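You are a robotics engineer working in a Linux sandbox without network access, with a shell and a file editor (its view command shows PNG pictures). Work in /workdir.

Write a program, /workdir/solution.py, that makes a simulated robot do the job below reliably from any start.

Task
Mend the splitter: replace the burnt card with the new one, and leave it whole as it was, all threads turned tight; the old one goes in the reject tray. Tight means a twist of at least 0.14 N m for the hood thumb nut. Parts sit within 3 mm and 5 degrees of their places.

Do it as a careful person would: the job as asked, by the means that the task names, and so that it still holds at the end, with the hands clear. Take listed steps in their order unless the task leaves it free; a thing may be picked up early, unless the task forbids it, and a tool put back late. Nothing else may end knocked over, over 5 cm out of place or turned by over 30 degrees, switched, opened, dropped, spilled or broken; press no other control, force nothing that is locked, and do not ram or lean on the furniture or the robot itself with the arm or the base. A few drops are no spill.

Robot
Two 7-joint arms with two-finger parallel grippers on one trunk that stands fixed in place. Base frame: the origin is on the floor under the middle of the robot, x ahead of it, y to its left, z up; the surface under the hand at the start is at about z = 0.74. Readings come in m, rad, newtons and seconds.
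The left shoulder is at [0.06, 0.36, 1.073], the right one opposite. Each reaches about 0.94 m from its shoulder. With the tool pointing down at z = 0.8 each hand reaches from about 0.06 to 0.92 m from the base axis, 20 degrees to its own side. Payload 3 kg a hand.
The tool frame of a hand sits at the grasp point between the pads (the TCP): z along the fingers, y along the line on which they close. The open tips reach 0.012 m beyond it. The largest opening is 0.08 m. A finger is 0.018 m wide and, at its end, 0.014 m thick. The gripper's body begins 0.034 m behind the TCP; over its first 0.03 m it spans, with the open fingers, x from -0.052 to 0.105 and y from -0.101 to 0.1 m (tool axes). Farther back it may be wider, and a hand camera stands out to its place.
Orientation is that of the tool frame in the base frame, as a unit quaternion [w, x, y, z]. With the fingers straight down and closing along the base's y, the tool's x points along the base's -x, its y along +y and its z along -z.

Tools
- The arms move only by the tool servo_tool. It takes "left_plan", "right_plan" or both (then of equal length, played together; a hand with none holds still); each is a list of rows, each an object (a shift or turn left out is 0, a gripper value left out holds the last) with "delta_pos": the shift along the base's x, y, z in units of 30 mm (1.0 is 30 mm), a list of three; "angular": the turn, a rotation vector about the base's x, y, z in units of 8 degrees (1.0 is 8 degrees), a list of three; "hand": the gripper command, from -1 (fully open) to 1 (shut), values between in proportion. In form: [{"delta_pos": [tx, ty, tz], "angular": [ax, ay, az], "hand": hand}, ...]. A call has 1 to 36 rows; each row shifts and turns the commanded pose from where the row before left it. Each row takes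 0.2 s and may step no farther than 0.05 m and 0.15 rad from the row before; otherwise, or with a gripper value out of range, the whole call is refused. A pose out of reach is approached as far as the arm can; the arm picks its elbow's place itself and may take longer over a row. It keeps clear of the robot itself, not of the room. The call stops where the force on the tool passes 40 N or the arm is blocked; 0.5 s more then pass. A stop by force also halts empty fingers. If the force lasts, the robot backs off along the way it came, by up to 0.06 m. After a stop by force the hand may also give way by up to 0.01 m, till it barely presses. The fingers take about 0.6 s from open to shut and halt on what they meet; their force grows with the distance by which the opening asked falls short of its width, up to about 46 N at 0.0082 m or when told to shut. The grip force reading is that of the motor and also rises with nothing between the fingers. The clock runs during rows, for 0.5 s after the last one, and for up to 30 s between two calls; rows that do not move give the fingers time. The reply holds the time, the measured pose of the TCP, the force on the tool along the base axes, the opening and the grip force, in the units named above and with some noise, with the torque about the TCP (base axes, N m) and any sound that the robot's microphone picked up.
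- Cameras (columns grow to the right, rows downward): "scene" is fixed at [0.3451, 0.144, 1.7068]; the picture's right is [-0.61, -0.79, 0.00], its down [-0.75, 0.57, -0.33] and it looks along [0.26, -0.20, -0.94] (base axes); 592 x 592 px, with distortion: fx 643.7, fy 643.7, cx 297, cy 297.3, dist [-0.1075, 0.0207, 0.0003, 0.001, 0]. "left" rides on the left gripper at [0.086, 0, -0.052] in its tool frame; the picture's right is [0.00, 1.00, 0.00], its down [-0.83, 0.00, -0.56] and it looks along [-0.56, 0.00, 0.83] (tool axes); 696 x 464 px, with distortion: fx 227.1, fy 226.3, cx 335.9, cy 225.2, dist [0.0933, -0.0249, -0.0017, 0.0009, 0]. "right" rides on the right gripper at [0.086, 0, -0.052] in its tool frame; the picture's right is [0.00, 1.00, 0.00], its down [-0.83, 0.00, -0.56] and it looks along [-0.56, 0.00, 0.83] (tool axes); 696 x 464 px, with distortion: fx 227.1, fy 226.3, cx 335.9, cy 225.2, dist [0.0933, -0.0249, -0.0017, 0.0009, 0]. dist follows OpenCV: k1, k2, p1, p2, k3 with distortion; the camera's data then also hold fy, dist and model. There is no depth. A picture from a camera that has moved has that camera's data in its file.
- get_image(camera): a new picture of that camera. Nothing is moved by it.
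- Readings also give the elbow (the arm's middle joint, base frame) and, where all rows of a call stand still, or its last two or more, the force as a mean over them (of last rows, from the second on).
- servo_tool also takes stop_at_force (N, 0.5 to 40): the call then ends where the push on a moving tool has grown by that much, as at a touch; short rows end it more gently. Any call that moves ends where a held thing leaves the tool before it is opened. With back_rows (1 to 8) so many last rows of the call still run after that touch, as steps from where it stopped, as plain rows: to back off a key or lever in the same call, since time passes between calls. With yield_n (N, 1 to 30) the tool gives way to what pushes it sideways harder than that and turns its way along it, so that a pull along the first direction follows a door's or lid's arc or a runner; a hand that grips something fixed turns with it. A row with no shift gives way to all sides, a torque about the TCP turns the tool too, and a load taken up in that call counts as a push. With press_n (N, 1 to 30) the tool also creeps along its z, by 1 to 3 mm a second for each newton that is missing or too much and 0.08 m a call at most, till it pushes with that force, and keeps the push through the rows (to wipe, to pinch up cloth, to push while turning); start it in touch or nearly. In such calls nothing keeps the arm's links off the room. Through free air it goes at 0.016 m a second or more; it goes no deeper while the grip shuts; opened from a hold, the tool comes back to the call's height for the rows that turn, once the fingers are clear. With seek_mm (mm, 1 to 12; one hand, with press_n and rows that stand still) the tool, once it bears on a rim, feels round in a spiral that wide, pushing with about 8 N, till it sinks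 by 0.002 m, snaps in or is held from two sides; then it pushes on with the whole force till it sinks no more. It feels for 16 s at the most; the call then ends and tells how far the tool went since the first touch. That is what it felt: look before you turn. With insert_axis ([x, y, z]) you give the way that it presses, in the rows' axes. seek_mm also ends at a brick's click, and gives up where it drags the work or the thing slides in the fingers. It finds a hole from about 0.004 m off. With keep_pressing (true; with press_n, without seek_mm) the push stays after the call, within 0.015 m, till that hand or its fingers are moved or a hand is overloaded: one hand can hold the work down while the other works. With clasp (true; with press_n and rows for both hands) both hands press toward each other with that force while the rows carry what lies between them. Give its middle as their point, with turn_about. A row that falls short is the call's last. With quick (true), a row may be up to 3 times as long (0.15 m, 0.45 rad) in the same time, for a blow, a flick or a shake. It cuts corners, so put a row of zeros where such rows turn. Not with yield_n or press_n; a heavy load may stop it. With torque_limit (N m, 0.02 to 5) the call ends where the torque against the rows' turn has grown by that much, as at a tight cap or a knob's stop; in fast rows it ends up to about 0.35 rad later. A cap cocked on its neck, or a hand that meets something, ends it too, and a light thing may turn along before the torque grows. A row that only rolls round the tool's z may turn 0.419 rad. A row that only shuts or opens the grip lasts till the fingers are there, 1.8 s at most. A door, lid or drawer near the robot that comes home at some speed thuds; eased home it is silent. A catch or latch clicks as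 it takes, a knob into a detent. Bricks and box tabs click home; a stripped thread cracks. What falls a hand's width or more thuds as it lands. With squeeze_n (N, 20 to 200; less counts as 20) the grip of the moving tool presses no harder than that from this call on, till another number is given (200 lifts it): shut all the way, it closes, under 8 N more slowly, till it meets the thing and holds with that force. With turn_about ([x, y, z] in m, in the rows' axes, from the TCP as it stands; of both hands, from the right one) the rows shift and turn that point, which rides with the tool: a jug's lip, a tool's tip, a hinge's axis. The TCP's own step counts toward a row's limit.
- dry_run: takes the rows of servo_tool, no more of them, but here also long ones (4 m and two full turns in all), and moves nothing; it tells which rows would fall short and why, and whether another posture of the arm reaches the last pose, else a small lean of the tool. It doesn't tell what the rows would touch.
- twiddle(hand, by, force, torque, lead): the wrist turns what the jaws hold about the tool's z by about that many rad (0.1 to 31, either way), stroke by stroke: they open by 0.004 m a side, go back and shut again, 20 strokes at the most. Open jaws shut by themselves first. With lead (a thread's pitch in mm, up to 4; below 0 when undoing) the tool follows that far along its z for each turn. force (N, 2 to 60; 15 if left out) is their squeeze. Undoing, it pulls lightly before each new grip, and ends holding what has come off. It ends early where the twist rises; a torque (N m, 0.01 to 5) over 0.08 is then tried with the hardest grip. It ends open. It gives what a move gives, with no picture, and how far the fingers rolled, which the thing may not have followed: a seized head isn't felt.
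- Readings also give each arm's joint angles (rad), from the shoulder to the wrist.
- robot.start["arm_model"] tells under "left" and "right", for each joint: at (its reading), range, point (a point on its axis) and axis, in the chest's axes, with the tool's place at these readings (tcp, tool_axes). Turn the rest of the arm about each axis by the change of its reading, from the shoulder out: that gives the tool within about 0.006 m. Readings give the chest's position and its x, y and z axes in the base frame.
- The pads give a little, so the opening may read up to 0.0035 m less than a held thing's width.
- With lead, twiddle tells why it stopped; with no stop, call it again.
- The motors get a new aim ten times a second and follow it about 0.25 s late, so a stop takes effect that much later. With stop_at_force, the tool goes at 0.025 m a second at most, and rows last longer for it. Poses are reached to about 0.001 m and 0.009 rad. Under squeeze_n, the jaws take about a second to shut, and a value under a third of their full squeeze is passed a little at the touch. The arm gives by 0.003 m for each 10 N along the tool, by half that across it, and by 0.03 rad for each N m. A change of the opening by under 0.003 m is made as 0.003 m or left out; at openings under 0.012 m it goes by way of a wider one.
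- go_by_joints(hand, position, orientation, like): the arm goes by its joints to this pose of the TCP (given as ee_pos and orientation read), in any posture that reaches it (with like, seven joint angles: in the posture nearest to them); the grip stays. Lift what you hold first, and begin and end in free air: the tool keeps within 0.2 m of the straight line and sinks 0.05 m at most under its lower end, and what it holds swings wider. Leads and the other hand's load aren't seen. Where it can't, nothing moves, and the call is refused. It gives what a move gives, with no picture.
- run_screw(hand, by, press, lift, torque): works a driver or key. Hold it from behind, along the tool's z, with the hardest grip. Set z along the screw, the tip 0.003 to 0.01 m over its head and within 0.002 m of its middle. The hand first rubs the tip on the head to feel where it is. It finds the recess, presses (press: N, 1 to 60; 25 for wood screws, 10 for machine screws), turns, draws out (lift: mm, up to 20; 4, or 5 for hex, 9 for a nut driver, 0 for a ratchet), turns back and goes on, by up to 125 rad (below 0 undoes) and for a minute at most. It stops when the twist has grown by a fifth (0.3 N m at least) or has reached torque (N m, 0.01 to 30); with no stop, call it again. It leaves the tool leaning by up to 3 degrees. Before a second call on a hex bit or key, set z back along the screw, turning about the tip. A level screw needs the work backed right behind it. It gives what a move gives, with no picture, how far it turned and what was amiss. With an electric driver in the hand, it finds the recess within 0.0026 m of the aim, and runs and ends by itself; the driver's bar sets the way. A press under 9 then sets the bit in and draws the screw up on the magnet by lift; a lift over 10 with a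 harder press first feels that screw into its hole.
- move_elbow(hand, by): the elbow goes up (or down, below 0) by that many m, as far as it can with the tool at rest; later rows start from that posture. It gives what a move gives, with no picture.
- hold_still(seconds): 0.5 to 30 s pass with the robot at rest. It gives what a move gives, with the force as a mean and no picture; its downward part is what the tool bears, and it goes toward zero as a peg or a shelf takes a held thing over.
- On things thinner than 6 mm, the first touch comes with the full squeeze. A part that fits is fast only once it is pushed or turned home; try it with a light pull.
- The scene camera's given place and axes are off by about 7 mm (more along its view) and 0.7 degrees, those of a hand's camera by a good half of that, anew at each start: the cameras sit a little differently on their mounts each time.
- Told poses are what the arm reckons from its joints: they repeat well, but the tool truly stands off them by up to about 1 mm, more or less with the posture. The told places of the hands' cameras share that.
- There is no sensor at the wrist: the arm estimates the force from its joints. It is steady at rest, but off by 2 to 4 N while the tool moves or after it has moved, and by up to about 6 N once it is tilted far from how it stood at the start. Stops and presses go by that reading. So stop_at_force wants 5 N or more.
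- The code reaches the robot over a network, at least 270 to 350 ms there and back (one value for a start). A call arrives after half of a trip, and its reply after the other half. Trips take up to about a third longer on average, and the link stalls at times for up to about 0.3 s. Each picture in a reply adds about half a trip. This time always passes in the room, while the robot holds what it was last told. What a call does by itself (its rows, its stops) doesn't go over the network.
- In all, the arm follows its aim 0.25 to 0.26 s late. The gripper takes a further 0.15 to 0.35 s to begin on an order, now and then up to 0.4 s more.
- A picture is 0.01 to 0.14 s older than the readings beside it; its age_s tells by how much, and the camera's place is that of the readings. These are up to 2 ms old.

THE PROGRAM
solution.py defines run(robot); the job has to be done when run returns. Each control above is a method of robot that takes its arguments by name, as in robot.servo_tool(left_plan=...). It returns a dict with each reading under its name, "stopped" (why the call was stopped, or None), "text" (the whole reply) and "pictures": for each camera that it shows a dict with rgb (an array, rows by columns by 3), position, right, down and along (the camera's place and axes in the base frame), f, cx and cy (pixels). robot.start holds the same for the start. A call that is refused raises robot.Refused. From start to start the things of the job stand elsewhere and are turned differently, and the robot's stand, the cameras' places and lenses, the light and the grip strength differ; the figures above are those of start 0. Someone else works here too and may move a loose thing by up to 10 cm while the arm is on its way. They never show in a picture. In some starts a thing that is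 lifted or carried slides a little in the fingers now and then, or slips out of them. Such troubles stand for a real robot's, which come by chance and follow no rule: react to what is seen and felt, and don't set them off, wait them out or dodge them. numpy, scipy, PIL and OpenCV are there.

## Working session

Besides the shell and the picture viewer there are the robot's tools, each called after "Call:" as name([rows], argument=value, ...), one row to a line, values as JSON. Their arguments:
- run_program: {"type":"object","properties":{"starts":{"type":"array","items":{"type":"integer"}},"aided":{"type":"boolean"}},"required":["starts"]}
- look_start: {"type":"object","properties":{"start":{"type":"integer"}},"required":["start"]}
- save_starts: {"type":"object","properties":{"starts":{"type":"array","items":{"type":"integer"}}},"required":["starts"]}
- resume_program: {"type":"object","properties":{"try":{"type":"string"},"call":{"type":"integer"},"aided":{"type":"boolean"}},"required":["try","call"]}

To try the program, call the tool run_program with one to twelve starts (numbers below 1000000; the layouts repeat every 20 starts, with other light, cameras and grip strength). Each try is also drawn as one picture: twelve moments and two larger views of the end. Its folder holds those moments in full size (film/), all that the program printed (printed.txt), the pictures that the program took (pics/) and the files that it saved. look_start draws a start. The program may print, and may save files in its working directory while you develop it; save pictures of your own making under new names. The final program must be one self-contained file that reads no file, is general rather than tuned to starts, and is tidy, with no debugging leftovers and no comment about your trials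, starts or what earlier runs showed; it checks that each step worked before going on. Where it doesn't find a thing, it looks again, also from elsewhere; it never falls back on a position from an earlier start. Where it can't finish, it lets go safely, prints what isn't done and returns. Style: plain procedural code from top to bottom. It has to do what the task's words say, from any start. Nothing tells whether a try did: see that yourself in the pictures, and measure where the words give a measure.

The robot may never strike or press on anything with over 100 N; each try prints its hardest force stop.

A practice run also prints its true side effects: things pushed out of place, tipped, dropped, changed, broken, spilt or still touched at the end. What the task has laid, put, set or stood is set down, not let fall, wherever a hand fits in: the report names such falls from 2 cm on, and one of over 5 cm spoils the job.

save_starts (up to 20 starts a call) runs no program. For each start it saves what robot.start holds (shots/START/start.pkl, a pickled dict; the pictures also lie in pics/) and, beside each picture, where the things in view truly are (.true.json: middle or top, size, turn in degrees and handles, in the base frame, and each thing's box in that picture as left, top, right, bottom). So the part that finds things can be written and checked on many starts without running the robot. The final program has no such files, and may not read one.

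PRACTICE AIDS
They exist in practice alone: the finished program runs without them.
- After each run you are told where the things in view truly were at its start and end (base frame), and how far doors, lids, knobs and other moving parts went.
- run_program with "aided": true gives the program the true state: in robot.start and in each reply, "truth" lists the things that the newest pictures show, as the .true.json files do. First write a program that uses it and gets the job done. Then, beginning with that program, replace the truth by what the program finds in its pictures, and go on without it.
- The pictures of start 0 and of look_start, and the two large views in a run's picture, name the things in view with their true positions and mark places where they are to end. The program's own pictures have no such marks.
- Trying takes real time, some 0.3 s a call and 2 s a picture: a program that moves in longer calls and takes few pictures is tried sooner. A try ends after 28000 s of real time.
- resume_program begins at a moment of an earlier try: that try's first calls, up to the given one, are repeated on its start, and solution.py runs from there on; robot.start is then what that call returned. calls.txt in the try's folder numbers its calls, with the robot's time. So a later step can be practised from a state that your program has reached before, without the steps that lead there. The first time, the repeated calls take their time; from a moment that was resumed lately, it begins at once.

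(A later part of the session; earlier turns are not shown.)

```bash
cd /workdir && cat dev/build.sh && dev/build.sh && wc -l solution.py && awk 'length>120' solution.py; grep -c DEV solution.py; cat solution.py | head -420
```

```text
#!/bin/sh
cd /workdir
cat src/head.py src/motion.py src/vision.py src/job.py > solution.py
for f in "$@"; do cat dev/$f.py >> solution.py; done
python -m py_compile solution.py && wc -l solution.py
1229 solution.py
1229 solution.py
0
"""Mend the splitter: open it, swap the burnt card for the new one, close it and tighten the nuts.

The left hand works the nuts and the hood, the right hand the cards. A pose is a pair (position, axes) in the
base frame. The chassis frame has its origin in the middle of the chassis top, y along the row of studs and
the colour marks on its -x side.
"""
from contextlib import suppress
from functools import partial

import cv2
import numpy as np
from scipy.ndimage import gaussian_filter1d
from scipy.optimize import least_squares
from scipy.spatial.transform import Rotation

REST = {"left": np.array([0.42, 0.34, 1.07]), "right": np.array([0.52, -0.29, 1.07])}
TABLE_Z = 0.74

# Sizes of the parts in m; heights count from the chassis top.
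TABLE, BOARD, SOCKET_TOP, CARD_TOP, HOOD_TOP, STUD_TOP = -0.055, -0.044, 0.008, 0.045, 0.052, 0.058
STUD_Y, MARK_X = 0.056, -0.038
NUT_RADIUS, NUT_HEIGHT = 0.0093, 0.0105
SPARE_TOP = BOARD + 0.048
SLOTS = {"red": 0.03, "green": 0.0, "blue": -0.03}

# Blocks that the hand keeps out of, as spans in the chassis frame: the table, the board, the chassis, what
# stands on it, and the leaning leaflet behind the board.
KEEP_OUT = [((-1, 1), (-1, 1), (-1, TABLE)), ((-0.095, 0.115), (-0.33, 0.33), (-1, BOARD)),
            ((-0.06, 0.057), (-0.092, 0.092), (-1, 0)), ((-0.031, 0.031), (-0.071, 0.071), (-1, 0.065)),
            ((0.13, 1), (-1, 1), (-1, 0)), ((0.16, 1), (-1, 1), (-1, 0.05)), ((0.19, 1), (-1, 1), (-1, 0.21))]
ELBOW_ROOM = -0.2, -0.03, TABLE     # a place in front of the board where a hand can turn and lean freely

# How things are gripped and carried.
TIPS = 0.012                # the fingertips beyond the TCP
NUT_GRIP = 0.0135           # the TCP over the foot of a nut
HOOD_GRIP = 0.016           # the TCP under the top of the hood
CARD_GRIP = 0.002           # the TCP under the top edge of a card
CARD_PINCH = 0.027          # the same where a fallen card is taken by its side edges
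CARRY = 0.112               # the TCP over the chassis top at which any held part clears the studs
STROKE = 4.1                # the roll of one stroke on a nut, in rad
LIGHT_SQUEEZE = 20          # a grip, in N, that slips on a seated nut without dragging the chassis round
NUT_TORQUE = 0.25           # the 0.14 N m that count as tight, plus the error of the reading
THINNEST = {"nut": 0.008, "hood": 0.05, "card": 0.0001, "fallen card": 0.035}   # the least opening on a held part
NEAR = 0.02                 # a thing within this of where it is expected is taken to be there

# Weights on red, green and blue that bring out a kind of surface.
DARK = (-1 / 3, -1 / 3, -1 / 3)
GOLD = (0.5, 0.5, -1)
TINTS = {"red": (1, -0.5, -0.5), "green": (-0.5, 1, -0.5), "blue": (-0.5, -0.5, 1)}

# How often a step is attempted, and how the aim is shifted from one attempt at fitting a part to the next.
ATTEMPTS = 8
NUDGES = np.array([(0, 0, 0), (0, 0, 0), (0, -1, 0), (0, 1, 0), (0, 0, 0), (1, 0, 0), (-1, 0, 0)] * 2)

QUARTER = np.pi / 2
NIL = np.zeros(3)
UP = np.array([0.0, 0.0, 1.0])
STATE = {}


class Stuck(Exception):
    """A step cannot be finished."""


class Slipped(Exception):
    """The fingers have lost the part that they held."""


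# ---------------------------------------------------------------- poses and readings

def turn(x=0.0, y=0.0, z=0.0):
    return Rotation.from_rotvec([x, y, z]).as_matrix()


def down(yaw, pitch=0.0, tilt=0.0):
    """Tool axes with the fingers down, turned by yaw, pitched about the closing line and tilted across it."""
    return turn(z=yaw) @ turn(tilt, pitch) @ np.diag([-1.0, 1.0, -1.0])


def wrap(angle, period=2 * np.pi):
    return (angle + period / 2) % period - period / 2


def yaw_of(axes):
    return np.arctan2(-axes[0, 1], axes[1, 1])


def at(pose, x=0.0, y=0.0, z=0.0):
    return pose[0] + pose[1] @ [x, y, z]


def within(pose, point):
    return pose[1].T @ (point - pose[0])


def tcp(hand):
    w, x, y, z = STATE["reading"][hand + "_orientation"]
    return np.array(STATE["reading"][hand + "_ee_pos"]), Rotation.from_quat([x, y, z, w]).as_matrix()


def width(hand):
    return STATE["reading"][hand + "_grip_width"]


def load(hand):
    """The upward force on the tool."""
    return STATE["reading"][hand + "_force"][2]


def holds(hand):
    return STATE["held"][hand]


def wrist(hand):
    """How far the wrist is turned from the middle of its range, anticlockwise from above."""
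    angle = STATE["reading"][hand + "_joint angles"][6] - np.mean(STATE["model"][hand]["range"][6])
    return angle if hand == "left" else -angle


# ---------------------------------------------------------------- moving

def play(hand, steps, opening=None, **options):
    """Run (shift, turn) steps and keep track of the commanded pose. True if all of them were made."""
    rows = [{"delta_pos": (way / 0.03).tolist(), "angular": (swing / np.radians(8)).tolist()} for way, swing in steps]
    if opening is not None:
        rows[0]["hand"] = float(np.clip(1 - opening / 0.04, -1, 1))
        STATE["held"][hand] = None
    reading = STATE["reading"] = STATE["robot"].servo_tool(**{hand + "_plan": rows}, **options)
    STATE["sounds"] += "".join(line for line in reading["text"].splitlines() if line.startswith("heard"))
    if holds(hand) and ("left the tool" in reading["text"] or width(hand) < THINNEST[holds(hand)]):
        STATE["held"][hand], STATE["aim"][hand], STATE["lost at"] = None, tcp(hand), tcp(hand)[0]
        raise Slipped(f"the {hand} hand has lost what it held")
    position, axes = STATE["aim"][hand]
    way = np.sum([way for way, _ in steps], axis=0)
    if reading["stopped"] and "stop_at_force" in options and "row's line" in reading["stopped"] and way.any():
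        STATE["aim"][hand] = position + way * (way @ (tcp(hand)[0] - position)) / (way @ way), axes
        return False
    if reading["stopped"] or "out of reach" in reading["text"] or "press_n" in options:
        STATE["aim"][hand] = tcp(hand)
        return False
    for _, swing in steps:
        axes = turn(*swing) @ axes
    STATE["aim"][hand] = position + way, axes
    return True


def grip(hand, opening, squeeze=200):
    play(hand, [(NIL, NIL)], opening, squeeze_n=squeeze)


def take(hand, part, squeeze=200):
    """Shut the fingers on a part; from now on every move checks that it is still there."""
    grip(hand, 0, squeeze)
    STATE["held"][hand] = part


def roll(hand, angle, opening=None, step=0.41, **options):
    """Set the grip, then roll the hand about its own axis, anticlockwise from above."""
    count = int(abs(angle) / step) + 1
    steps = [(NIL, -STATE["aim"][hand][1][:, 2] * angle / count)] * count
    return play(hand, [(NIL, NIL)] + steps, opening, **options)


def move(hand, position, axes=None, opening=None, step=0.04, **options):
    """Go in a straight line, turning the way round that the wrist allows. True if the hand got there."""
    start, start_axes = STATE["aim"][hand]
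    way, change = position - start, np.eye(3) if axes is None else axes @ start_axes.T
    quaternion = Rotation.from_matrix(change).as_quat()
    twist = wrap(2 * np.arctan2(quaternion[2], quaternion[3]))
    if abs(twist) > 0.2:
        twist = wrap(twist + wrist(hand)) - wrist(hand)
    swing = Rotation.from_matrix(change @ turn(z=-twist)).as_rotvec()
    step = min(step, 0.012) if holds(hand) == "fallen card" else step
    count = int(max(1, np.ceil(np.linalg.norm(way) / step), np.ceil((abs(twist) + np.linalg.norm(swing)) / 0.14)))
    turns = [turn(*swing * i / count) @ turn(z=twist * i / count) for i in range(count + 1)]
    steps = [(way / count, Rotation.from_matrix(b @ a.T).as_rotvec()) for a, b in zip(turns, turns[1:])]
    # On a long way the right elbow swings out toward the wall; raised before every short leg, it stays in.
    tuck = hand == "right" and (np.linalg.norm(way[:2]) > 0.05 or abs(twist) > 0.5)
    rows = min(36, int(np.ceil(count * 0.12 / max(np.linalg.norm(way), 0.12)))) if tuck else 36
    for first in range(0, count, rows):
        if tuck:
            STATE["reading"] = STATE["robot"].move_elbow(hand=hand, by=0.1)
        if not play(hand, steps[first:first + rows], opening, **options):
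            return False
    return True


def rise(hand, height, **options):
    return move(hand, STATE["aim"][hand][0] + UP * height, **options)


def lift_clear(hand, height):
    """Rise off a contact; hanging free, the hand stands where it is commanded to."""
    rise(hand, height, step=0.005)
    STATE["aim"][hand] = tcp(hand)


def trim(hand):
    """While the hand hangs free, draw the record of its commanded pose toward where it is measured."""
    (position, axes), (now, now_axes) = STATE["aim"][hand], tcp(hand)
    swing = Rotation.from_matrix(now_axes @ axes.T).as_rotvec()
    STATE["aim"][hand] = position + 0.6 * (now - position) * [1, 1, 0.5], turn(*0.6 * swing) @ axes


def travel(hand, position, axes, opening=None, height=CARRY):
    """Go up, across and down to a pose, at least at that height over the chassis top. True if the hand got there."""
    level = STATE["level"] + height
    if STATE["aim"][hand][0][2] < level - 0.003:
        rise(hand, level - STATE["aim"][hand][0][2], step=0.025)
    across = move(hand, np.append(position[:2], max(position[2], level)), axes, opening)
    return across and (position[2] > level - 0.001 or move(hand, position, axes, step=0.025))


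def lower(hand, position, axes, stages=(0.016, 0.008)):
    """Come down on a pose in stages that take out the aiming error. False if something is in the way."""
    for height in stages:
        if STATE["aim"][hand][0][2] > position[2] + height + 0.002:
            if not move(hand, position + UP * height, axes, step=0.005, stop_at_force=12):
                return False
            trim(hand)
    return move(hand, position, axes, step=0.004, stop_at_force=12)


def touch(hand, depth, newtons=6):
    """Go down by at most the depth until a second push confirms a touch. True if it did."""
    floor, last = tcp(hand)[0][2] - depth, np.inf
    while tcp(hand)[0][2] > floor + 0.001:
        if rise(hand, min(floor - STATE["aim"][hand][0][2], -0.003), step=0.002, stop_at_force=newtons):
            return False
        if last - tcp(hand)[0][2] < 0.001:
            return True
        last = tcp(hand)[0][2]
    return False


def held_fast(hand):
    """Pull lightly: True if what the hand holds does not come along."""
    start = tcp(hand)[0][2]
    for _ in range(3):
        before = tcp(hand)[0][2]
        rise(hand, 0.005, step=0.0025, stop_at_force=6)
        if tcp(hand)[0][2] - start > 0.003:
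            return False
        if tcp(hand)[0][2] - before < 0.001:
            break
    return True


def withdraw(hand):
    """Go back to where the hand is out of the other one's way."""
    if np.linalg.norm(tcp(hand)[0] - REST[hand]) < 0.01 or (hand == "left" and travel(hand, REST[hand], down(0), 0.08)):
        return
    # Going by its joints unwinds the arm; on a straight way the right elbow can end up against the wall.
    robot = STATE["robot"]
    rise(hand, max(STATE["level"] + CARRY + 0.04 - tcp(hand)[0][2], 0), step=0.025)
    try:
        STATE["reading"] = robot.go_by_joints(hand=hand, position=REST[hand].tolist(), orientation=[0, 0, 1, 0],
                                              like=STATE["posture"][hand])
        STATE["aim"][hand] = tcp(hand)
    except robot.Refused:
        travel(hand, REST[hand], down(0))


# ---------------------------------------------------------------- pictures

def mounted(picture, error):
    """The picture with its camera moved by the error of the mount (shift and turn, in camera axes)."""
    axes = np.array([picture["right"], picture["down"], picture["along"]], float).T
    return dict(picture, eye=picture["position"] + axes @ error[:3], axes=axes @ turn(*error[3:6]))


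def balanced(picture):
    """The picture without its colour cast, judged by the grey gripper along its lower edge."""
    grey = np.median(picture["rgb"][-40:].reshape(-1, 3), axis=0) + 1
    return dict(picture, rgb=(picture["rgb"] * grey.mean() / grey).astype(np.float32))


def look(hand):
    play(hand, [(NIL, NIL)] * 2)
    trim(hand)
    return balanced(mounted(STATE["robot"].get_image(camera=hand)["pictures"][hand], STATE["mount"][hand]))


def project(picture, points):
    local = (points - picture["eye"]) @ picture["axes"]
    depth = np.maximum(local[..., 2], 1e-4)
    x, y = local[..., 0] / depth, local[..., 1] / depth
    k1, k2, p1, p2, k3 = picture["dist"]
    r2 = np.minimum(x * x + y * y, 3.5)
    gain = 1 + r2 * (k1 + r2 * (k2 + r2 * k3))
    return np.stack([picture["f"] * (x * gain + 2 * p1 * x * y + p2 * (r2 + 2 * x * x)) + picture["cx"],
                     picture["fy"] * (y * gain + p1 * (r2 + 2 * y * y) + 2 * p2 * x * y) + picture["cy"]], -1)


def sample(picture, pixels):
    pixels = np.clip(pixels, -10, 2000).astype(np.float32)
    return cv2.remap(picture["rgb"], pixels[..., 0], pixels[..., 1], cv2.INTER_CUBIC, borderValue=(128, 128, 128))


def grid(size, grain):
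    """The x of the rows and the y of the columns of a plane view."""
    x, y = [(np.arange(n) - (n - 1) / 2) * grain for n in np.round(np.asarray(size) / grain).astype(int)]
    return x[:, None], y[None, :]


def plane_view(picture, pose, size, grain):
    """What the picture shows on the x-y plane of a frame."""
    x, y = grid(size, grain)
    return sample(picture, project(picture, pose[0] + x[..., None] * pose[1][:, 0] + y[..., None] * pose[1][:, 1]))


def purity(colours, colour):
    return colours @ TINTS[colour] / (colours.sum(-1) + 20)


def search(picture, pattern, pose, radius, yaws=(0.0,), count=1, grain=0.001):
    """The best matches of a flat pattern in the plane of a pose, as (score, pose).

    A pattern is its size, the tints to compare and its patches (x, y, size x, size y, colour) on a grey
    ground; a patch without size y is a disc.
    """
    size, tints, patches = pattern
    x, y = grid(size, grain)
    template = np.full((x.size, y.size, 3), 128.0)
    for at_x, at_y, size_x, size_y, colour in patches:
        dx, dy = np.abs(x - at_x), np.abs(y - at_y)
        depth = np.minimum(size_x / 2 - dx, size_y / 2 - dy) if size_y else size_x / 2 - np.hypot(dx, dy)
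        template += np.clip(depth / grain + 0.5, 0, 1)[..., None] * (np.array(colour) - template)
    template = (template @ np.transpose(tints)).astype(np.float32)
    matches = []
    for yaw in yaws:
        axes = pose[1] @ turn(z=yaw)
        view = plane_view(picture, (pose[0], axes), np.array(size) + 2 * radius, grain) @ np.transpose(tints)
        # Added grain keeps faint shading from scoring like a real contrast.
        view += np.random.default_rng(0).normal(0, 6, view.shape)
        scores = cv2.matchTemplate(view.astype(np.float32), template, cv2.TM_CCOEFF_NORMED)
        for _ in range(count):
            row, column = np.unravel_index(scores.argmax(), scores.shape)
            offset = (np.array([row, column]) - (np.array(scores.shape) - 1) / 2) * grain
            matches.append((float(scores[row, column]), (at((pose[0], axes), *offset), axes)))
            cv2.circle(scores, (int(column), int(row)), int(0.012 / grain), -1, -1)
    best = []
    for score, match in sorted(matches, key=lambda match: -match[0]):
        if len(best) < count and all(np.linalg.norm(match[0] - other[0]) > 0.01 for _, other in best):
            best.append((score, match))
    return best


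def box_outline(x, y, size_x, size_y, tint, pitch=0.002):
    """Rows of (point, tangent, tint) anticlockwise round a rectangle inside which the tint is stronger."""
    corners = np.array([[1, 1, 0], [-1, 1, 0], [-1, -1, 0], [1, -1, 0]]) * [size_x / 2, size_y / 2, 0] + [x, y, 0]
    rows = []
    for a, b in zip(corners, np.roll(corners, -1, 0)):
        length = np.linalg.norm(b - a)
        count = int(np.clip(length / pitch, 2, 16))
        rows += [[*(a + (b - a) * (i + 1) / (count + 1)), *((b - a) / length), *tint] for i in range(count)]
    return np.array(rows)


def find_edges(picture, outline, pose, reach):
    """Look across an outline for its edges: the model points, pixels and normals of those that show."""
    points = pose[0] + outline[:, :3] @ pose[1].T
    pixels = project(picture, points)
    tangent = project(picture, points + 1e-4 * outline[:, 3:6] @ pose[1].T) - pixels
    normal = np.stack([tangent[:, 1], -tangent[:, 0]], 1) / (np.linalg.norm(tangent, axis=1)[:, None] + 1e-12)
    offsets = np.arange(-reach - 1, reach + 1.01, 0.25)
    colours = sample(picture, pixels[:, None] + normal[:, None] * offsets[:, None])
    slope = 4 * gaussian_filter1d(np.einsum("ijk,ik->ij", colours, outline[:, 6:]), 2, order=1, mode="nearest")
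    near = (slope * (1 - 0.3 * (offsets / reach) ** 2))[:, 4:-4].argmax(1)[:, None] + np.arange(9)
    crest = np.take_along_axis(slope, near, 1)
    weight = np.maximum(crest - 0.5 * crest[:, 4:5], 1e-9)
    found = (weight * offsets[near]).sum(1) / weight.sum(1)
    shows = (crest[:, 4] > 5) & np.all((pixels > 4) & (pixels < np.array(picture["rgb"].shape[1::-1]) - 5), 1)
    return outline[shows, :3], (pixels + normal * found[:, None])[shows], normal[shows]


def misfit(picture, edges, pose):
    points, pixels, normal = edges
    return np.sum((project(picture, pose[0] + points @ pose[1].T) - pixels) * normal, 1)


def fit_outline(picture, outline, guess, slack, reaches=(3, 2, 1.5)):
    """Fit a pose to the edges of an outline; it may leave the guess by about the slack (shift and turn).

    Gives the share of the outline that was found, the pose and the edges. A seventh unknown takes up how
    blur makes all edges look wider or narrower.
    """
    slack = np.append(np.maximum(slack, 1e-7), 0.25)
    scaled = np.zeros(7)

    def pose_at(scaled):
        return at(guess, *scaled[:3] * slack[:3]), guess[1] @ turn(*scaled[3:6] * slack[3:6])

    def offsets(scaled):
        return misfit(picture, edges, pose_at(scaled)) + scaled[6] * slack[6]

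    def errors(scaled):
        return np.append(np.arcsinh(2 * np.tanh(offsets(scaled) / (0.8 * reach)) * 1.5), scaled)

    for reach in reaches:
        rows = outline(within(pose_at(scaled), picture["eye"])) if callable(outline) else outline
        edges = find_edges(picture, rows, pose_at(scaled), reach)
        scaled = least_squares(errors, scaled, max_nfev=20).x
    close = np.abs(offsets(scaled)) < 0.7
    return close.sum() / len(rows), pose_at(scaled), tuple(part[close] for part in edges)


def best_fit(fits, least):
    """The (share, pose, edges) that explains the most of its outline, or None if that is too little."""
    best = max(fits, key=lambda fit: fit[0], default=None)
    return best if best is not None and best[0] >= least else None


# ---------------------------------------------------------------- recognising the parts

PAINT = {"red": (170, 45, 35), "green": (25, 115, 50), "blue": (20, 70, 150)}
ANY_YAW = np.radians(np.arange(-180, 180, 4))
HALF_TURN = np.radians(np.arange(-88, 90, 4))
MARK_PATTERN = (0.016, 0.09), list(TINTS.values()), [(0, y, 0.007, 0.014, PAINT[c]) for c, y in SLOTS.items()]
MARKS = np.vstack([box_outline(MARK_X, y, 0.007, 0.014, TINTS[c]) for c, y in SLOTS.items()])
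```

```bash
cd /workdir && sed -n 420,830p solution.py
```

```text
MARKS = np.vstack([box_outline(MARK_X, y, 0.007, 0.014, TINTS[c]) for c, y in SLOTS.items()])
VENT_PATTERN = (0.05, 0.088), [DARK], [(0, 0.008 * i, 0.034, 0.0024, NIL) for i in range(-4, 5)]
VENTS = np.vstack([box_outline(0, 0.008 * i, 0.034, 0.0024, DARK, 0.004) for i in range(-4, 5)])
NUT_PATTERN = (0.034, 0.034), [DARK], [(0, 0, 0.022, None, NIL)]
# A card's frame: the origin in the middle of its top edge, z toward that edge, y out of its bare face.
FACE = np.array([[-1.0, 0, 0], [0, 0, 1], [0, 1, 0]])


def yaws_for(radius, wide):
    """Close to where a thing is expected, only its expected turn is tried."""
    return np.radians([-6, -3, 0, 3, 6]) if radius <= NEAR else wide


def nut_outline(eye):
    """The silhouette of a nut as seen from the eye, in the frame of its middle."""
    angles = np.linspace(0, 2 * np.pi, 48, endpoint=False)
    out = np.stack([np.cos(angles), np.sin(angles), 0 * angles], 1)
    points = out * NUT_RADIUS + np.where(out @ eye > NUT_RADIUS, -0.5, 0.5)[:, None] * NUT_HEIGHT * UP
    return np.hstack([points, np.cross(UP, out), np.tile(DARK, (len(out), 1))])


def card_outline(colour):
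    """The body of a card, seen from above and from the side of its bare face."""
    rows = box_outline(0, -0.018, 0.044, 0.036, TINTS[colour])
    rows[:, 2] = np.where(rows[:, 1] > -1e-4, -0.0008, 0.0008)
    return np.hstack([rows[:, :3] @ FACE, rows[:, 3:6] @ FACE, rows[:, 6:]])


def find_chassis(picture, pose, radius):
    matches = search(picture, MARK_PATTERN, (at(pose, MARK_X), pose[1]), radius, yaws_for(radius, ANY_YAW), 2)
    fit = best_fit([fit_outline(picture, MARKS, (at(match, -MARK_X), match[1]), [0.002, 0.002, 0, 0, 0, 0.04])
                    for score, match in matches if score > 0.5], 0.6)
    return fit and fit[1]


def fit_hood(picture, pose, radius, heights=(-0.006, 0, 0.006), tilt=0.03):
    """The hood's top by its vents; each match is also tried one vent further, as they look alike."""
    score, match = max((search(picture, VENT_PATTERN, (at(pose, z=height), pose[1]), radius,
                               yaws_for(radius, HALF_TURN))[0] for height in heights), key=lambda found: found[0])
    return best_fit([fit_outline(picture, VENTS, (at(match, y=0.008 * i), match[1]), [0.004] * 3 + [tilt, tilt, 0.04])
                     for i in (0, -1, 1) if score > 0.4], 0.75)


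def find_hood(picture, pose, radius):
    """A hood that is not level at the expected height may have fallen onto the studs or lean on the chassis."""
    fits = [fit_hood(picture, pose, radius)]
    if radius > NEAR and not (fits[0] and fits[0][0] > 0.9):
        top, heights = np.append(pose[0][:2], STATE["level"] + HOOD_TOP), np.arange(TABLE, 0.014, 0.007)
        fits += [fit_hood(picture, (top, STATE["chassis"][1] @ turn(lean)), radius, heights, 0.12)
                 for lean in (0, -0.35)]
    fit = best_fit(filter(None, fits), 0.85)
    return fit and fit[1]


def find_splitter(picture, pose, radius):
    """The chassis under its hood; it takes both vents and marks, as a drawing can show either."""
    fit = fit_hood(picture, (at(pose, z=HOOD_TOP), pose[1]), radius)
    return fit and find_chassis(picture, (at(fit[1], z=-HOOD_TOP), turn(z=yaw_of(fit[1][1]))), 0.015)


def apart(point, others, distance):
    return all(np.linalg.norm((point - other)[:2]) > distance for other in others)


def nearest(poses, pose):
    return min(poses, key=lambda found: np.linalg.norm(found[0] - pose[0]), default=None)


def find_nut(picture, pose, radius, others):
    """Farther from where it is expected, a nut may lie on the board, the chassis or the hood."""
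    levels = [pose[0][2]] if radius <= NEAR else STATE["level"] + NUT_HEIGHT / 2 + np.array([BOARD, 0, HOOD_TOP])
    fits = [fit_outline(picture, nut_outline, match, [0.004, 0.004, 0.004, 0, 0, 0]) for level in levels
            for score, match in search(picture, NUT_PATTERN, (np.append(pose[0][:2], level), pose[1]), radius, count=4)
            if score > 0.6]
    return nearest([found for share, found, _ in fits if share > 0.7 and apart(found[0], others, 0.014)], pose)


def patches(picture, pose, radius, colour, least, grain):
    """The patches of a colour in the plane of a pose, as rectangles: (pose, length along x, width, share filled)."""
    view = plane_view(picture, pose, (2 * radius, 2 * radius), grain)
    shows = (purity(view, colour) > least) & (view.argmax(-1) == np.argmax(TINTS[colour]))
    shows = cv2.medianBlur(shows.astype(np.uint8), 3)
    found = []
    for contour in cv2.findContours(shows, cv2.RETR_EXTERNAL, cv2.CHAIN_APPROX_SIMPLE)[0]:
        middle, sides, angle = cv2.minAreaRect(contour[..., ::-1].copy())
        axes = pose[1] @ turn(z=np.radians(angle + 90 * (sides[1] > sides[0])))
        found.append(((at(pose, *(np.array(middle) - (len(shows) - 1) / 2) * grain), axes), max(sides) * grain,
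                      min(sides) * grain, cv2.contourArea(contour) / max(np.prod(sides), 1)))
    return found


def find_tray(picture, pose, radius):
    """The middle of a red rectangle of the tray's size, whatever lies in it."""
    red = patches(picture, pose, radius + 0.08, "red", 0.3, 0.002)
    return nearest([(found[0], pose[1]) for found, long, short, share in red
                    if 0.075 < short < 0.115 and 0.1 < long < 0.14 and share > 0.6], pose)


def is_tray_floor(picture, tray):
    return np.mean(purity(plane_view(picture, tray, (0.06, 0.06), 0.002), "red") > 0.2) > 0.4


def tray_has_card(picture, tray):
    return np.mean(purity(plane_view(picture, tray, (0.07, 0.07), 0.002), "red") < 0.1) > 0.08


def is_bare(picture, pose, size, blue):
    """Whether the area is all blue board, or all table, with nothing dark on it."""
    view = cv2.blur(plane_view(picture, pose, size, 0.002), (3, 3))
    return np.all((purity(view, "blue") > 0.06) == blue) and np.all(view.sum(-1) > 0.4 * np.median(view.sum(-1)))


def find_spare(picture, pose, radius, colour, others):
    """The card that stands in its holder, from the side of its bare face."""
    pattern = (0.06, 0.05), [TINTS[colour]], [(0, 0, 0.044, 0.014, PAINT[colour])]
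    matches = search(picture, pattern, (at(pose, z=-0.018), pose[1]), radius, count=3)
    fit = best_fit([fit_outline(picture, card_outline(colour), (at(match, dx, dy, 0.018), match[1]),
                                [0.004, 0.004, 0.0003, 0, 0, 0.03], (4, 2, 1.5))
                    for score, match in matches
                    if score > 0.35 and apart(match[0], others, 0.04) and apart(match[0], STATE["chassis"][:1], 0.1)
                    for dx in (-0.004, 0, 0.004) for dy in (-0.003, 0.003)], 0.65)
    return fit and fit[1]


def gold(picture, card, y):
    """How golden a strip across a flat card shows."""
    return np.mean(plane_view(picture, (at(card, y=y), card[1]), (0.03, 0.004), 0.001) @ GOLD)


def find_fallen_card(picture, pose, radius, colour, others):
    """Where to pinch a loose card, with x across it; if it lies flat, y points away from its gold contacts."""
    cards, board = [], (np.append(pose[0][:2], STATE["level"] + BOARD), np.eye(3))
    for patch, long, short, _ in patches(picture, board, radius + 0.06, colour, 0.025, 0.001):
        # The larger it shows on the plane of the board, the higher it lies.
        card = picture["eye"] + (patch[0] - picture["eye"]) * 0.044 / max(long, 0.001), patch[1]
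        x, _, height = within(STATE["chassis"], card[0])
        if long > 0.038 and x < 0.13 and height < 0.06 and apart(patch[0], others, 0.035):
            if short > 0.75 * long:
                card = max(((card[0], card[1] @ turn(z=i * QUARTER)) for i in range(4)),
                           key=lambda turned: gold(picture, turned, -0.019))
                card = at(card, y=0.022 * short / long - CARD_PINCH), card[1]
            cards.append(card)
    return nearest(cards, pose)


def shows_contacts(picture, card):
    """Whether the contacts of a card that lies flat stand out; glare turns them white."""
    return gold(picture, card, CARD_PINCH - 0.041) > gold(picture, card, CARD_PINCH - 0.005) + 22


def shows_chip(picture, card):
    """Whether a card that lies flat has its components up."""
    light = cv2.blur(plane_view(picture, (at(card, y=0.007), card[1]), (0.034, 0.028), 0.001).max(-1), (3, 3))
    return light.min() < 0.55 * np.median(light)


def fit_card(picture, colour, pose, radius):
    """A card that is free to shift and turn in its own plane."""
    pattern = (0.06, 0.05), [TINTS[colour]], [(0, 0, 0.044, 0.036, PAINT[colour])]
    face = at(pose, z=-0.018), pose[1] @ FACE
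    _, match = search(picture, pattern, face, radius, np.radians([-16, -8, 0, 8, 16]))[0]
    return best_fit([fit_outline(picture, card_outline(colour), (at(match, y=0.018 + dz), match[1] @ FACE),
                                 [0.003, 0, 0.003, 0, 0.1, 0]) for dz in (0, 0.003, 0.006)], 0.65)


def dark_share(picture, colour, card):
    """How much of a card's face lacks the card's colour, under a burn."""
    strength = plane_view(picture, (at(card, z=-0.012), card[1] @ FACE), (0.038, 0.018), 0.001) @ TINTS[colour]
    return float(np.mean(strength < 0.4 * np.percentile(strength, 85))) if np.percentile(strength, 85) > 20 else 0.0


# ---------------------------------------------------------------- finding things

# A view is the TCP's x and y from a thing, its height over the chassis top and the hand's yaw. Edges measure
# best where they cross the pixel rows on a slant, hence the odd yaws.
SURVEY_VIEWS = [(-0.04, 0, 0.21, 0), (-0.04, 0.12, 0.21, 0), (-0.04, -0.12, 0.21, 0), (-0.15, 0, 0.21, 0),
                (-0.02, 0, 0.21, -QUARTER), (-0.02, 0, 0.21, QUARTER)]
CALIBRATION_VIEWS = [(0.01, 0.03, 0.135, 0.15), (-0.02, 0.08, 0.11, -0.15), (-0.02, -0.04, 0.11, 0.2),
                     (0, 0, 0.11, 0.95), (0, 0, 0.11, -1.35), (-0.01, 0, 0.12, -2.85)]


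def facing(yaw=0.0, pitch=0.0, tilt=0.0):
    """Tool axes turned by yaw from square to the chassis."""
    return down(yaw_of(STATE["chassis"][1]) + yaw, pitch, tilt)


def on_chassis(x=0.0, y=0.0, z=0.0):
    return at(STATE["chassis"], x, y, z), STATE["chassis"][1]


def look_at(hand, point, view, opening=None):
    x, y, height, yaw = view
    position = np.append(point[:2], STATE["level"] + height) + STATE["chassis"][1] @ [x, y, 0]
    travel(hand, position, facing(yaw), opening)
    return look(hand)


def survey(hand, find, pose, radius=0.16):
    """Look for a thing from high up, from one place after another."""
    for view in SURVEY_VIEWS:
        found = find(look_at(hand, pose[0], view), pose, radius)
        if found:
            return found
    return None


def seek(hand, find, pose, view, opening=None):
    """Find a thing from close by; if it is not at the pose, search for it and go there."""
    for _ in range(5):
        picture = look_at(hand, pose[0], view, opening)
        found = find(picture, pose, NEAR)
        if found and np.linalg.norm((found[0] - pose[0])[:2]) < NEAR:
            return found
        pose = found or find(picture, pose, 0.13) or survey(hand, find, pose)
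        if pose is None:
            break
    return None


def locate(hand, name, find, pose, view, opening=None):
    found = seek(hand, find, pose, view, opening)
    if found is None:
        raise Stuck(f"{name} is not to be found")
    return found


def sight_chassis(hand, view=(0, 0, CARRY, 0.35)):
    STATE["chassis"] = locate(hand, "the chassis", find_chassis, STATE["chassis"], view)


def feel_level():
    """Touch the hood, so that heights are known the way the arm tells them."""
    for _ in range(3):
        STATE["chassis"] = locate("left", "the splitter", find_splitter, STATE["chassis"], (0, 0, 0.14, 0), 0.02)
        travel("left", *[on_chassis(z=HOOD_TOP + TIPS + 0.018)[0], facing()])
        touched = touch("left", 0.035)
        level = tcp("left")[0][2] - TIPS - HOOD_TOP
        lift_clear("left", 0.015)
        if touched:
            STATE["level"] = STATE["chassis"][0][2] = level
            return
    raise Stuck("the hood's top is not where it shows")


def calibrate(hand):
    """Find how the hand's camera sits on its mount, from the hood's vents seen from all round."""
    side = 1 if hand == "left" else -1

    def hood_at(unknowns):
        return at(hood, *unknowns[6:8]), hood[1] @ turn(z=unknowns[8])

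    def errors(unknowns):
        return unknowns[9] + np.concatenate([misfit(mounted(picture, unknowns), fit[2], hood_at(unknowns))
                                             for picture, fit in fits])

    for _ in range(3):
        hood = on_chassis(z=HOOD_TOP)
        pictures = [look_at(hand, hood[0], (x, side * y, height, side * yaw), 0.08)
                    for x, y, height, yaw in CALIBRATION_VIEWS]
        fits = [(picture, fit_hood(picture, hood, NEAR)) for picture in pictures]
        fits = [(picture, fit) for picture, fit in fits if fit]
        if len(fits) >= 5:
            result = least_squares(errors, np.zeros(10), x_scale="jac", loss="soft_l1", f_scale=0.3)
            if np.percentile(np.abs(result.fun), 90) < 0.6:
                STATE["mount"][hand] = result.x[:6]
                STATE["chassis"] = at(hood_at(result.x), z=-HOOD_TOP), hood_at(result.x)[1]
                return
        found = locate(hand, "the splitter", find_splitter, STATE["chassis"], (0, 0, 0.14, 0))
        STATE["chassis"] = np.append(found[0][:2], STATE["level"]), found[1]
    raise Stuck(f"the {hand} camera's views of the hood do not agree")


# ---------------------------------------------------------------- loose parts

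def free_spot(x, y, size):
    """A bare place of this size, near (x, y) in the chassis frame: on the board, or else on the table before it."""
    rows = np.arange(0.13 + size[1] / 2, 0.32, 0.01)
    board = [(a, b, BOARD) for a in np.arange(-0.07, 0.051, 0.01) for b in rows]
    table = [(-0.16, b, TABLE) for b in rows]
    for spots, view in ((board, (0.02, 0.23, 0.17, 0)), (board, (-0.04, 0.26, 0.21, 0)),
                        (board, (0, 0.14, 0.17, -QUARTER)), (table, (-0.14, 0.23, 0.17, 0))):
        picture = look_at("left", STATE["chassis"][0], view)
        for spot in sorted(spots, key=lambda spot: np.hypot(3 * (spot[0] - x), spot[1] - y)):
            if is_bare(picture, on_chassis(*spot), size, spots is board):
                return on_chassis(*spot)[0]
    raise Stuck("there is no room to put a part aside")


def set_down(hand, position, axes, opening):
    """Carry the held part till the TCP is about at the position, feel for the ground and let go."""
    travel(hand, position + UP * 0.02, axes)
    if not touch(hand, 0.05):
        raise Stuck(f"there is no ground under the {holds(hand)}")
    grip(hand, opening)
    lift_clear(hand, 0.02)


def fallen(height):
    """The point at this height over the board under where a part was last lost."""
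    return np.append(STATE["lost at"][:2], STATE["level"] + BOARD + height)


def overlap(position, axes, opening):
    """How much of the fingers, the gripper's body and the wrist would be inside of what stands about."""
    finger = np.array([opening / 2, opening / 2 + 0.016])
    blocks = [((-0.009, 0.009), side * finger, (-0.03, -0.004)) for side in (1, -1)]
    blocks += [((-0.052, 0.105), (-0.1, 0.1), (-0.064, -0.034)), ((-0.06, 0.06), (-0.06, 0.06), (-0.3, -0.064))]
    points = np.vstack([np.reshape(np.meshgrid(*[np.linspace(*span, 15) for span in block]), (3, -1)).T
                        for block in blocks])
    points = (position + points @ axes.T - STATE["chassis"][0]) @ STATE["chassis"][1]
    return sum(np.all((low < points) & (points < high), 1).sum() for low, high in np.transpose(KEEP_OUT, (0, 2, 1)))


def grasps(point, opening, yaws):
    """The tool axes for taking a low part, those with the most room first."""
    return sorted((facing(yaw, pitch) for pitch in (0, 0.3, -0.3, -0.45, 0.55) for yaw in yaws),
                  key=lambda axes: overlap(point - 0.01 * axes[:, 2], axes, opening))


def pick_up(hand, part, point, axes, opening, gap):
    """Feel for the ground beside a low part and take it, with that gap under the fingertips. True if it came along."""
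    position = point - 0.008 * axes[:, 2]
    if travel(hand, position + UP * 0.08, axes, opening):
        lower(hand, position + UP * 0.012, axes, (0.03, 0.01))
        if touch(hand, 0.035):
            rise(hand, gap, step=0.004)
            take(hand, part, 200 if part == "nut" else LIGHT_SQUEEZE)
            with suppress(Slipped):
                if not held_fast(hand):
                    rise(hand, 0.02, step=0.01)
                    return True
            grip(hand, opening)
    return False


# ---------------------------------------------------------------- the nuts

def stud(y, height):
    """The point on a stud's axis at this height over the hood."""
    return on_chassis(0, y, HOOD_TOP + height)[0]


def rewind(y, end):
    """Let go of a nut, roll back to one end of the stroke and centre on the stud."""
    roll("left", end * STROKE / 2 - wrist("left"), 0.03)
    trim("left")
    move("left", stud(y, NUT_GRIP + 0.001), down(yaw_of(STATE["aim"]["left"][1])))


def undo_nut(y):
    """Unscrew a nut and tell how many strokes that took; the hand ends up holding it."""
    for _ in range(ATTEMPTS):
        sight_chassis("left")
        travel("left", stud(y, NUT_GRIP + 0.025), facing(-QUARTER), 0.034)
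        if lower("left", stud(y, NUT_GRIP + 0.001), facing(-QUARTER), (0.014,)):
            grip("left", 0, LIGHT_SQUEEZE)
            if abs(width("left") - 2 * NUT_RADIUS) < 0.002:
                break
            grip("left", 0.034)
    else:
        raise Stuck("the fingers do not get hold of a nut")
    for stroke in range(20):
        rewind(y, -1)
        roll("left", STROKE, 0, squeeze_n=200)
        if not held_fast("left"):
            STATE["held"]["left"] = "nut"
            return stroke + 1
    raise Stuck("a nut does not come off")


def locate_nut(point, others):
    """Where the loose nut lies that is at the point or nearest to it."""
    find = partial(find_nut, others=others)
    return locate("left", "a nut", find, (point, np.eye(3)), (0, -0.08, CARRY, -QUARTER), 0.036)[0]


def pick_nut(nut, others):
    """Pick up a loose nut, with another grasp each time that it stays put. True if it sits square in the fingers."""
    tried = []
    for _ in range(ATTEMPTS):
        nut = locate_nut(nut, others)
        attempt = sum(not apart(nut, [place], 0.01) for place in tried)
        tried.append(nut)
        axes = grasps(nut, 0.036, np.radians([-90, -45, -135, 0, -180, 45, 90, 135]))[attempt]
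        if pick_up("left", "nut", nut, axes, 0.036, NUT_GRIP - TIPS):
            return axes[2, 2] < -0.99
    raise Stuck("a nut cannot be picked up")


def park_nut(others):
    """Put the held nut aside and tell where. If it slips and lands clear of the chassis, it can wait there."""
    for _ in range(ATTEMPTS):
        with suppress(Slipped):
            lift_clear("left", 0.012)
            spot = free_spot(-0.05, 0.264, (0.085, 0.07))
            set_down("left", spot + UP * NUT_GRIP, facing(-QUARTER), 0.034)
            return spot + UP * NUT_HEIGHT / 2
        nut = locate_nut(fallen(NUT_HEIGHT / 2), others)
        if within(STATE["chassis"], nut)[1] > 0.14:
            return nut
        pick_nut(nut, others)
    raise Stuck("a nut cannot be put aside")


def turn_nut_over():
    """Tip the held nut onto its other face, or off its rim, and tell where it lies.

    It goes by quarter turns, between fingers that keep it from rolling away.
    """
    nut = on_chassis(*ELBOW_ROOM)[0]
    set_down("left", nut + UP * NUT_GRIP, facing(QUARTER if width("left") > 0.014 else 0), 0.026)
```

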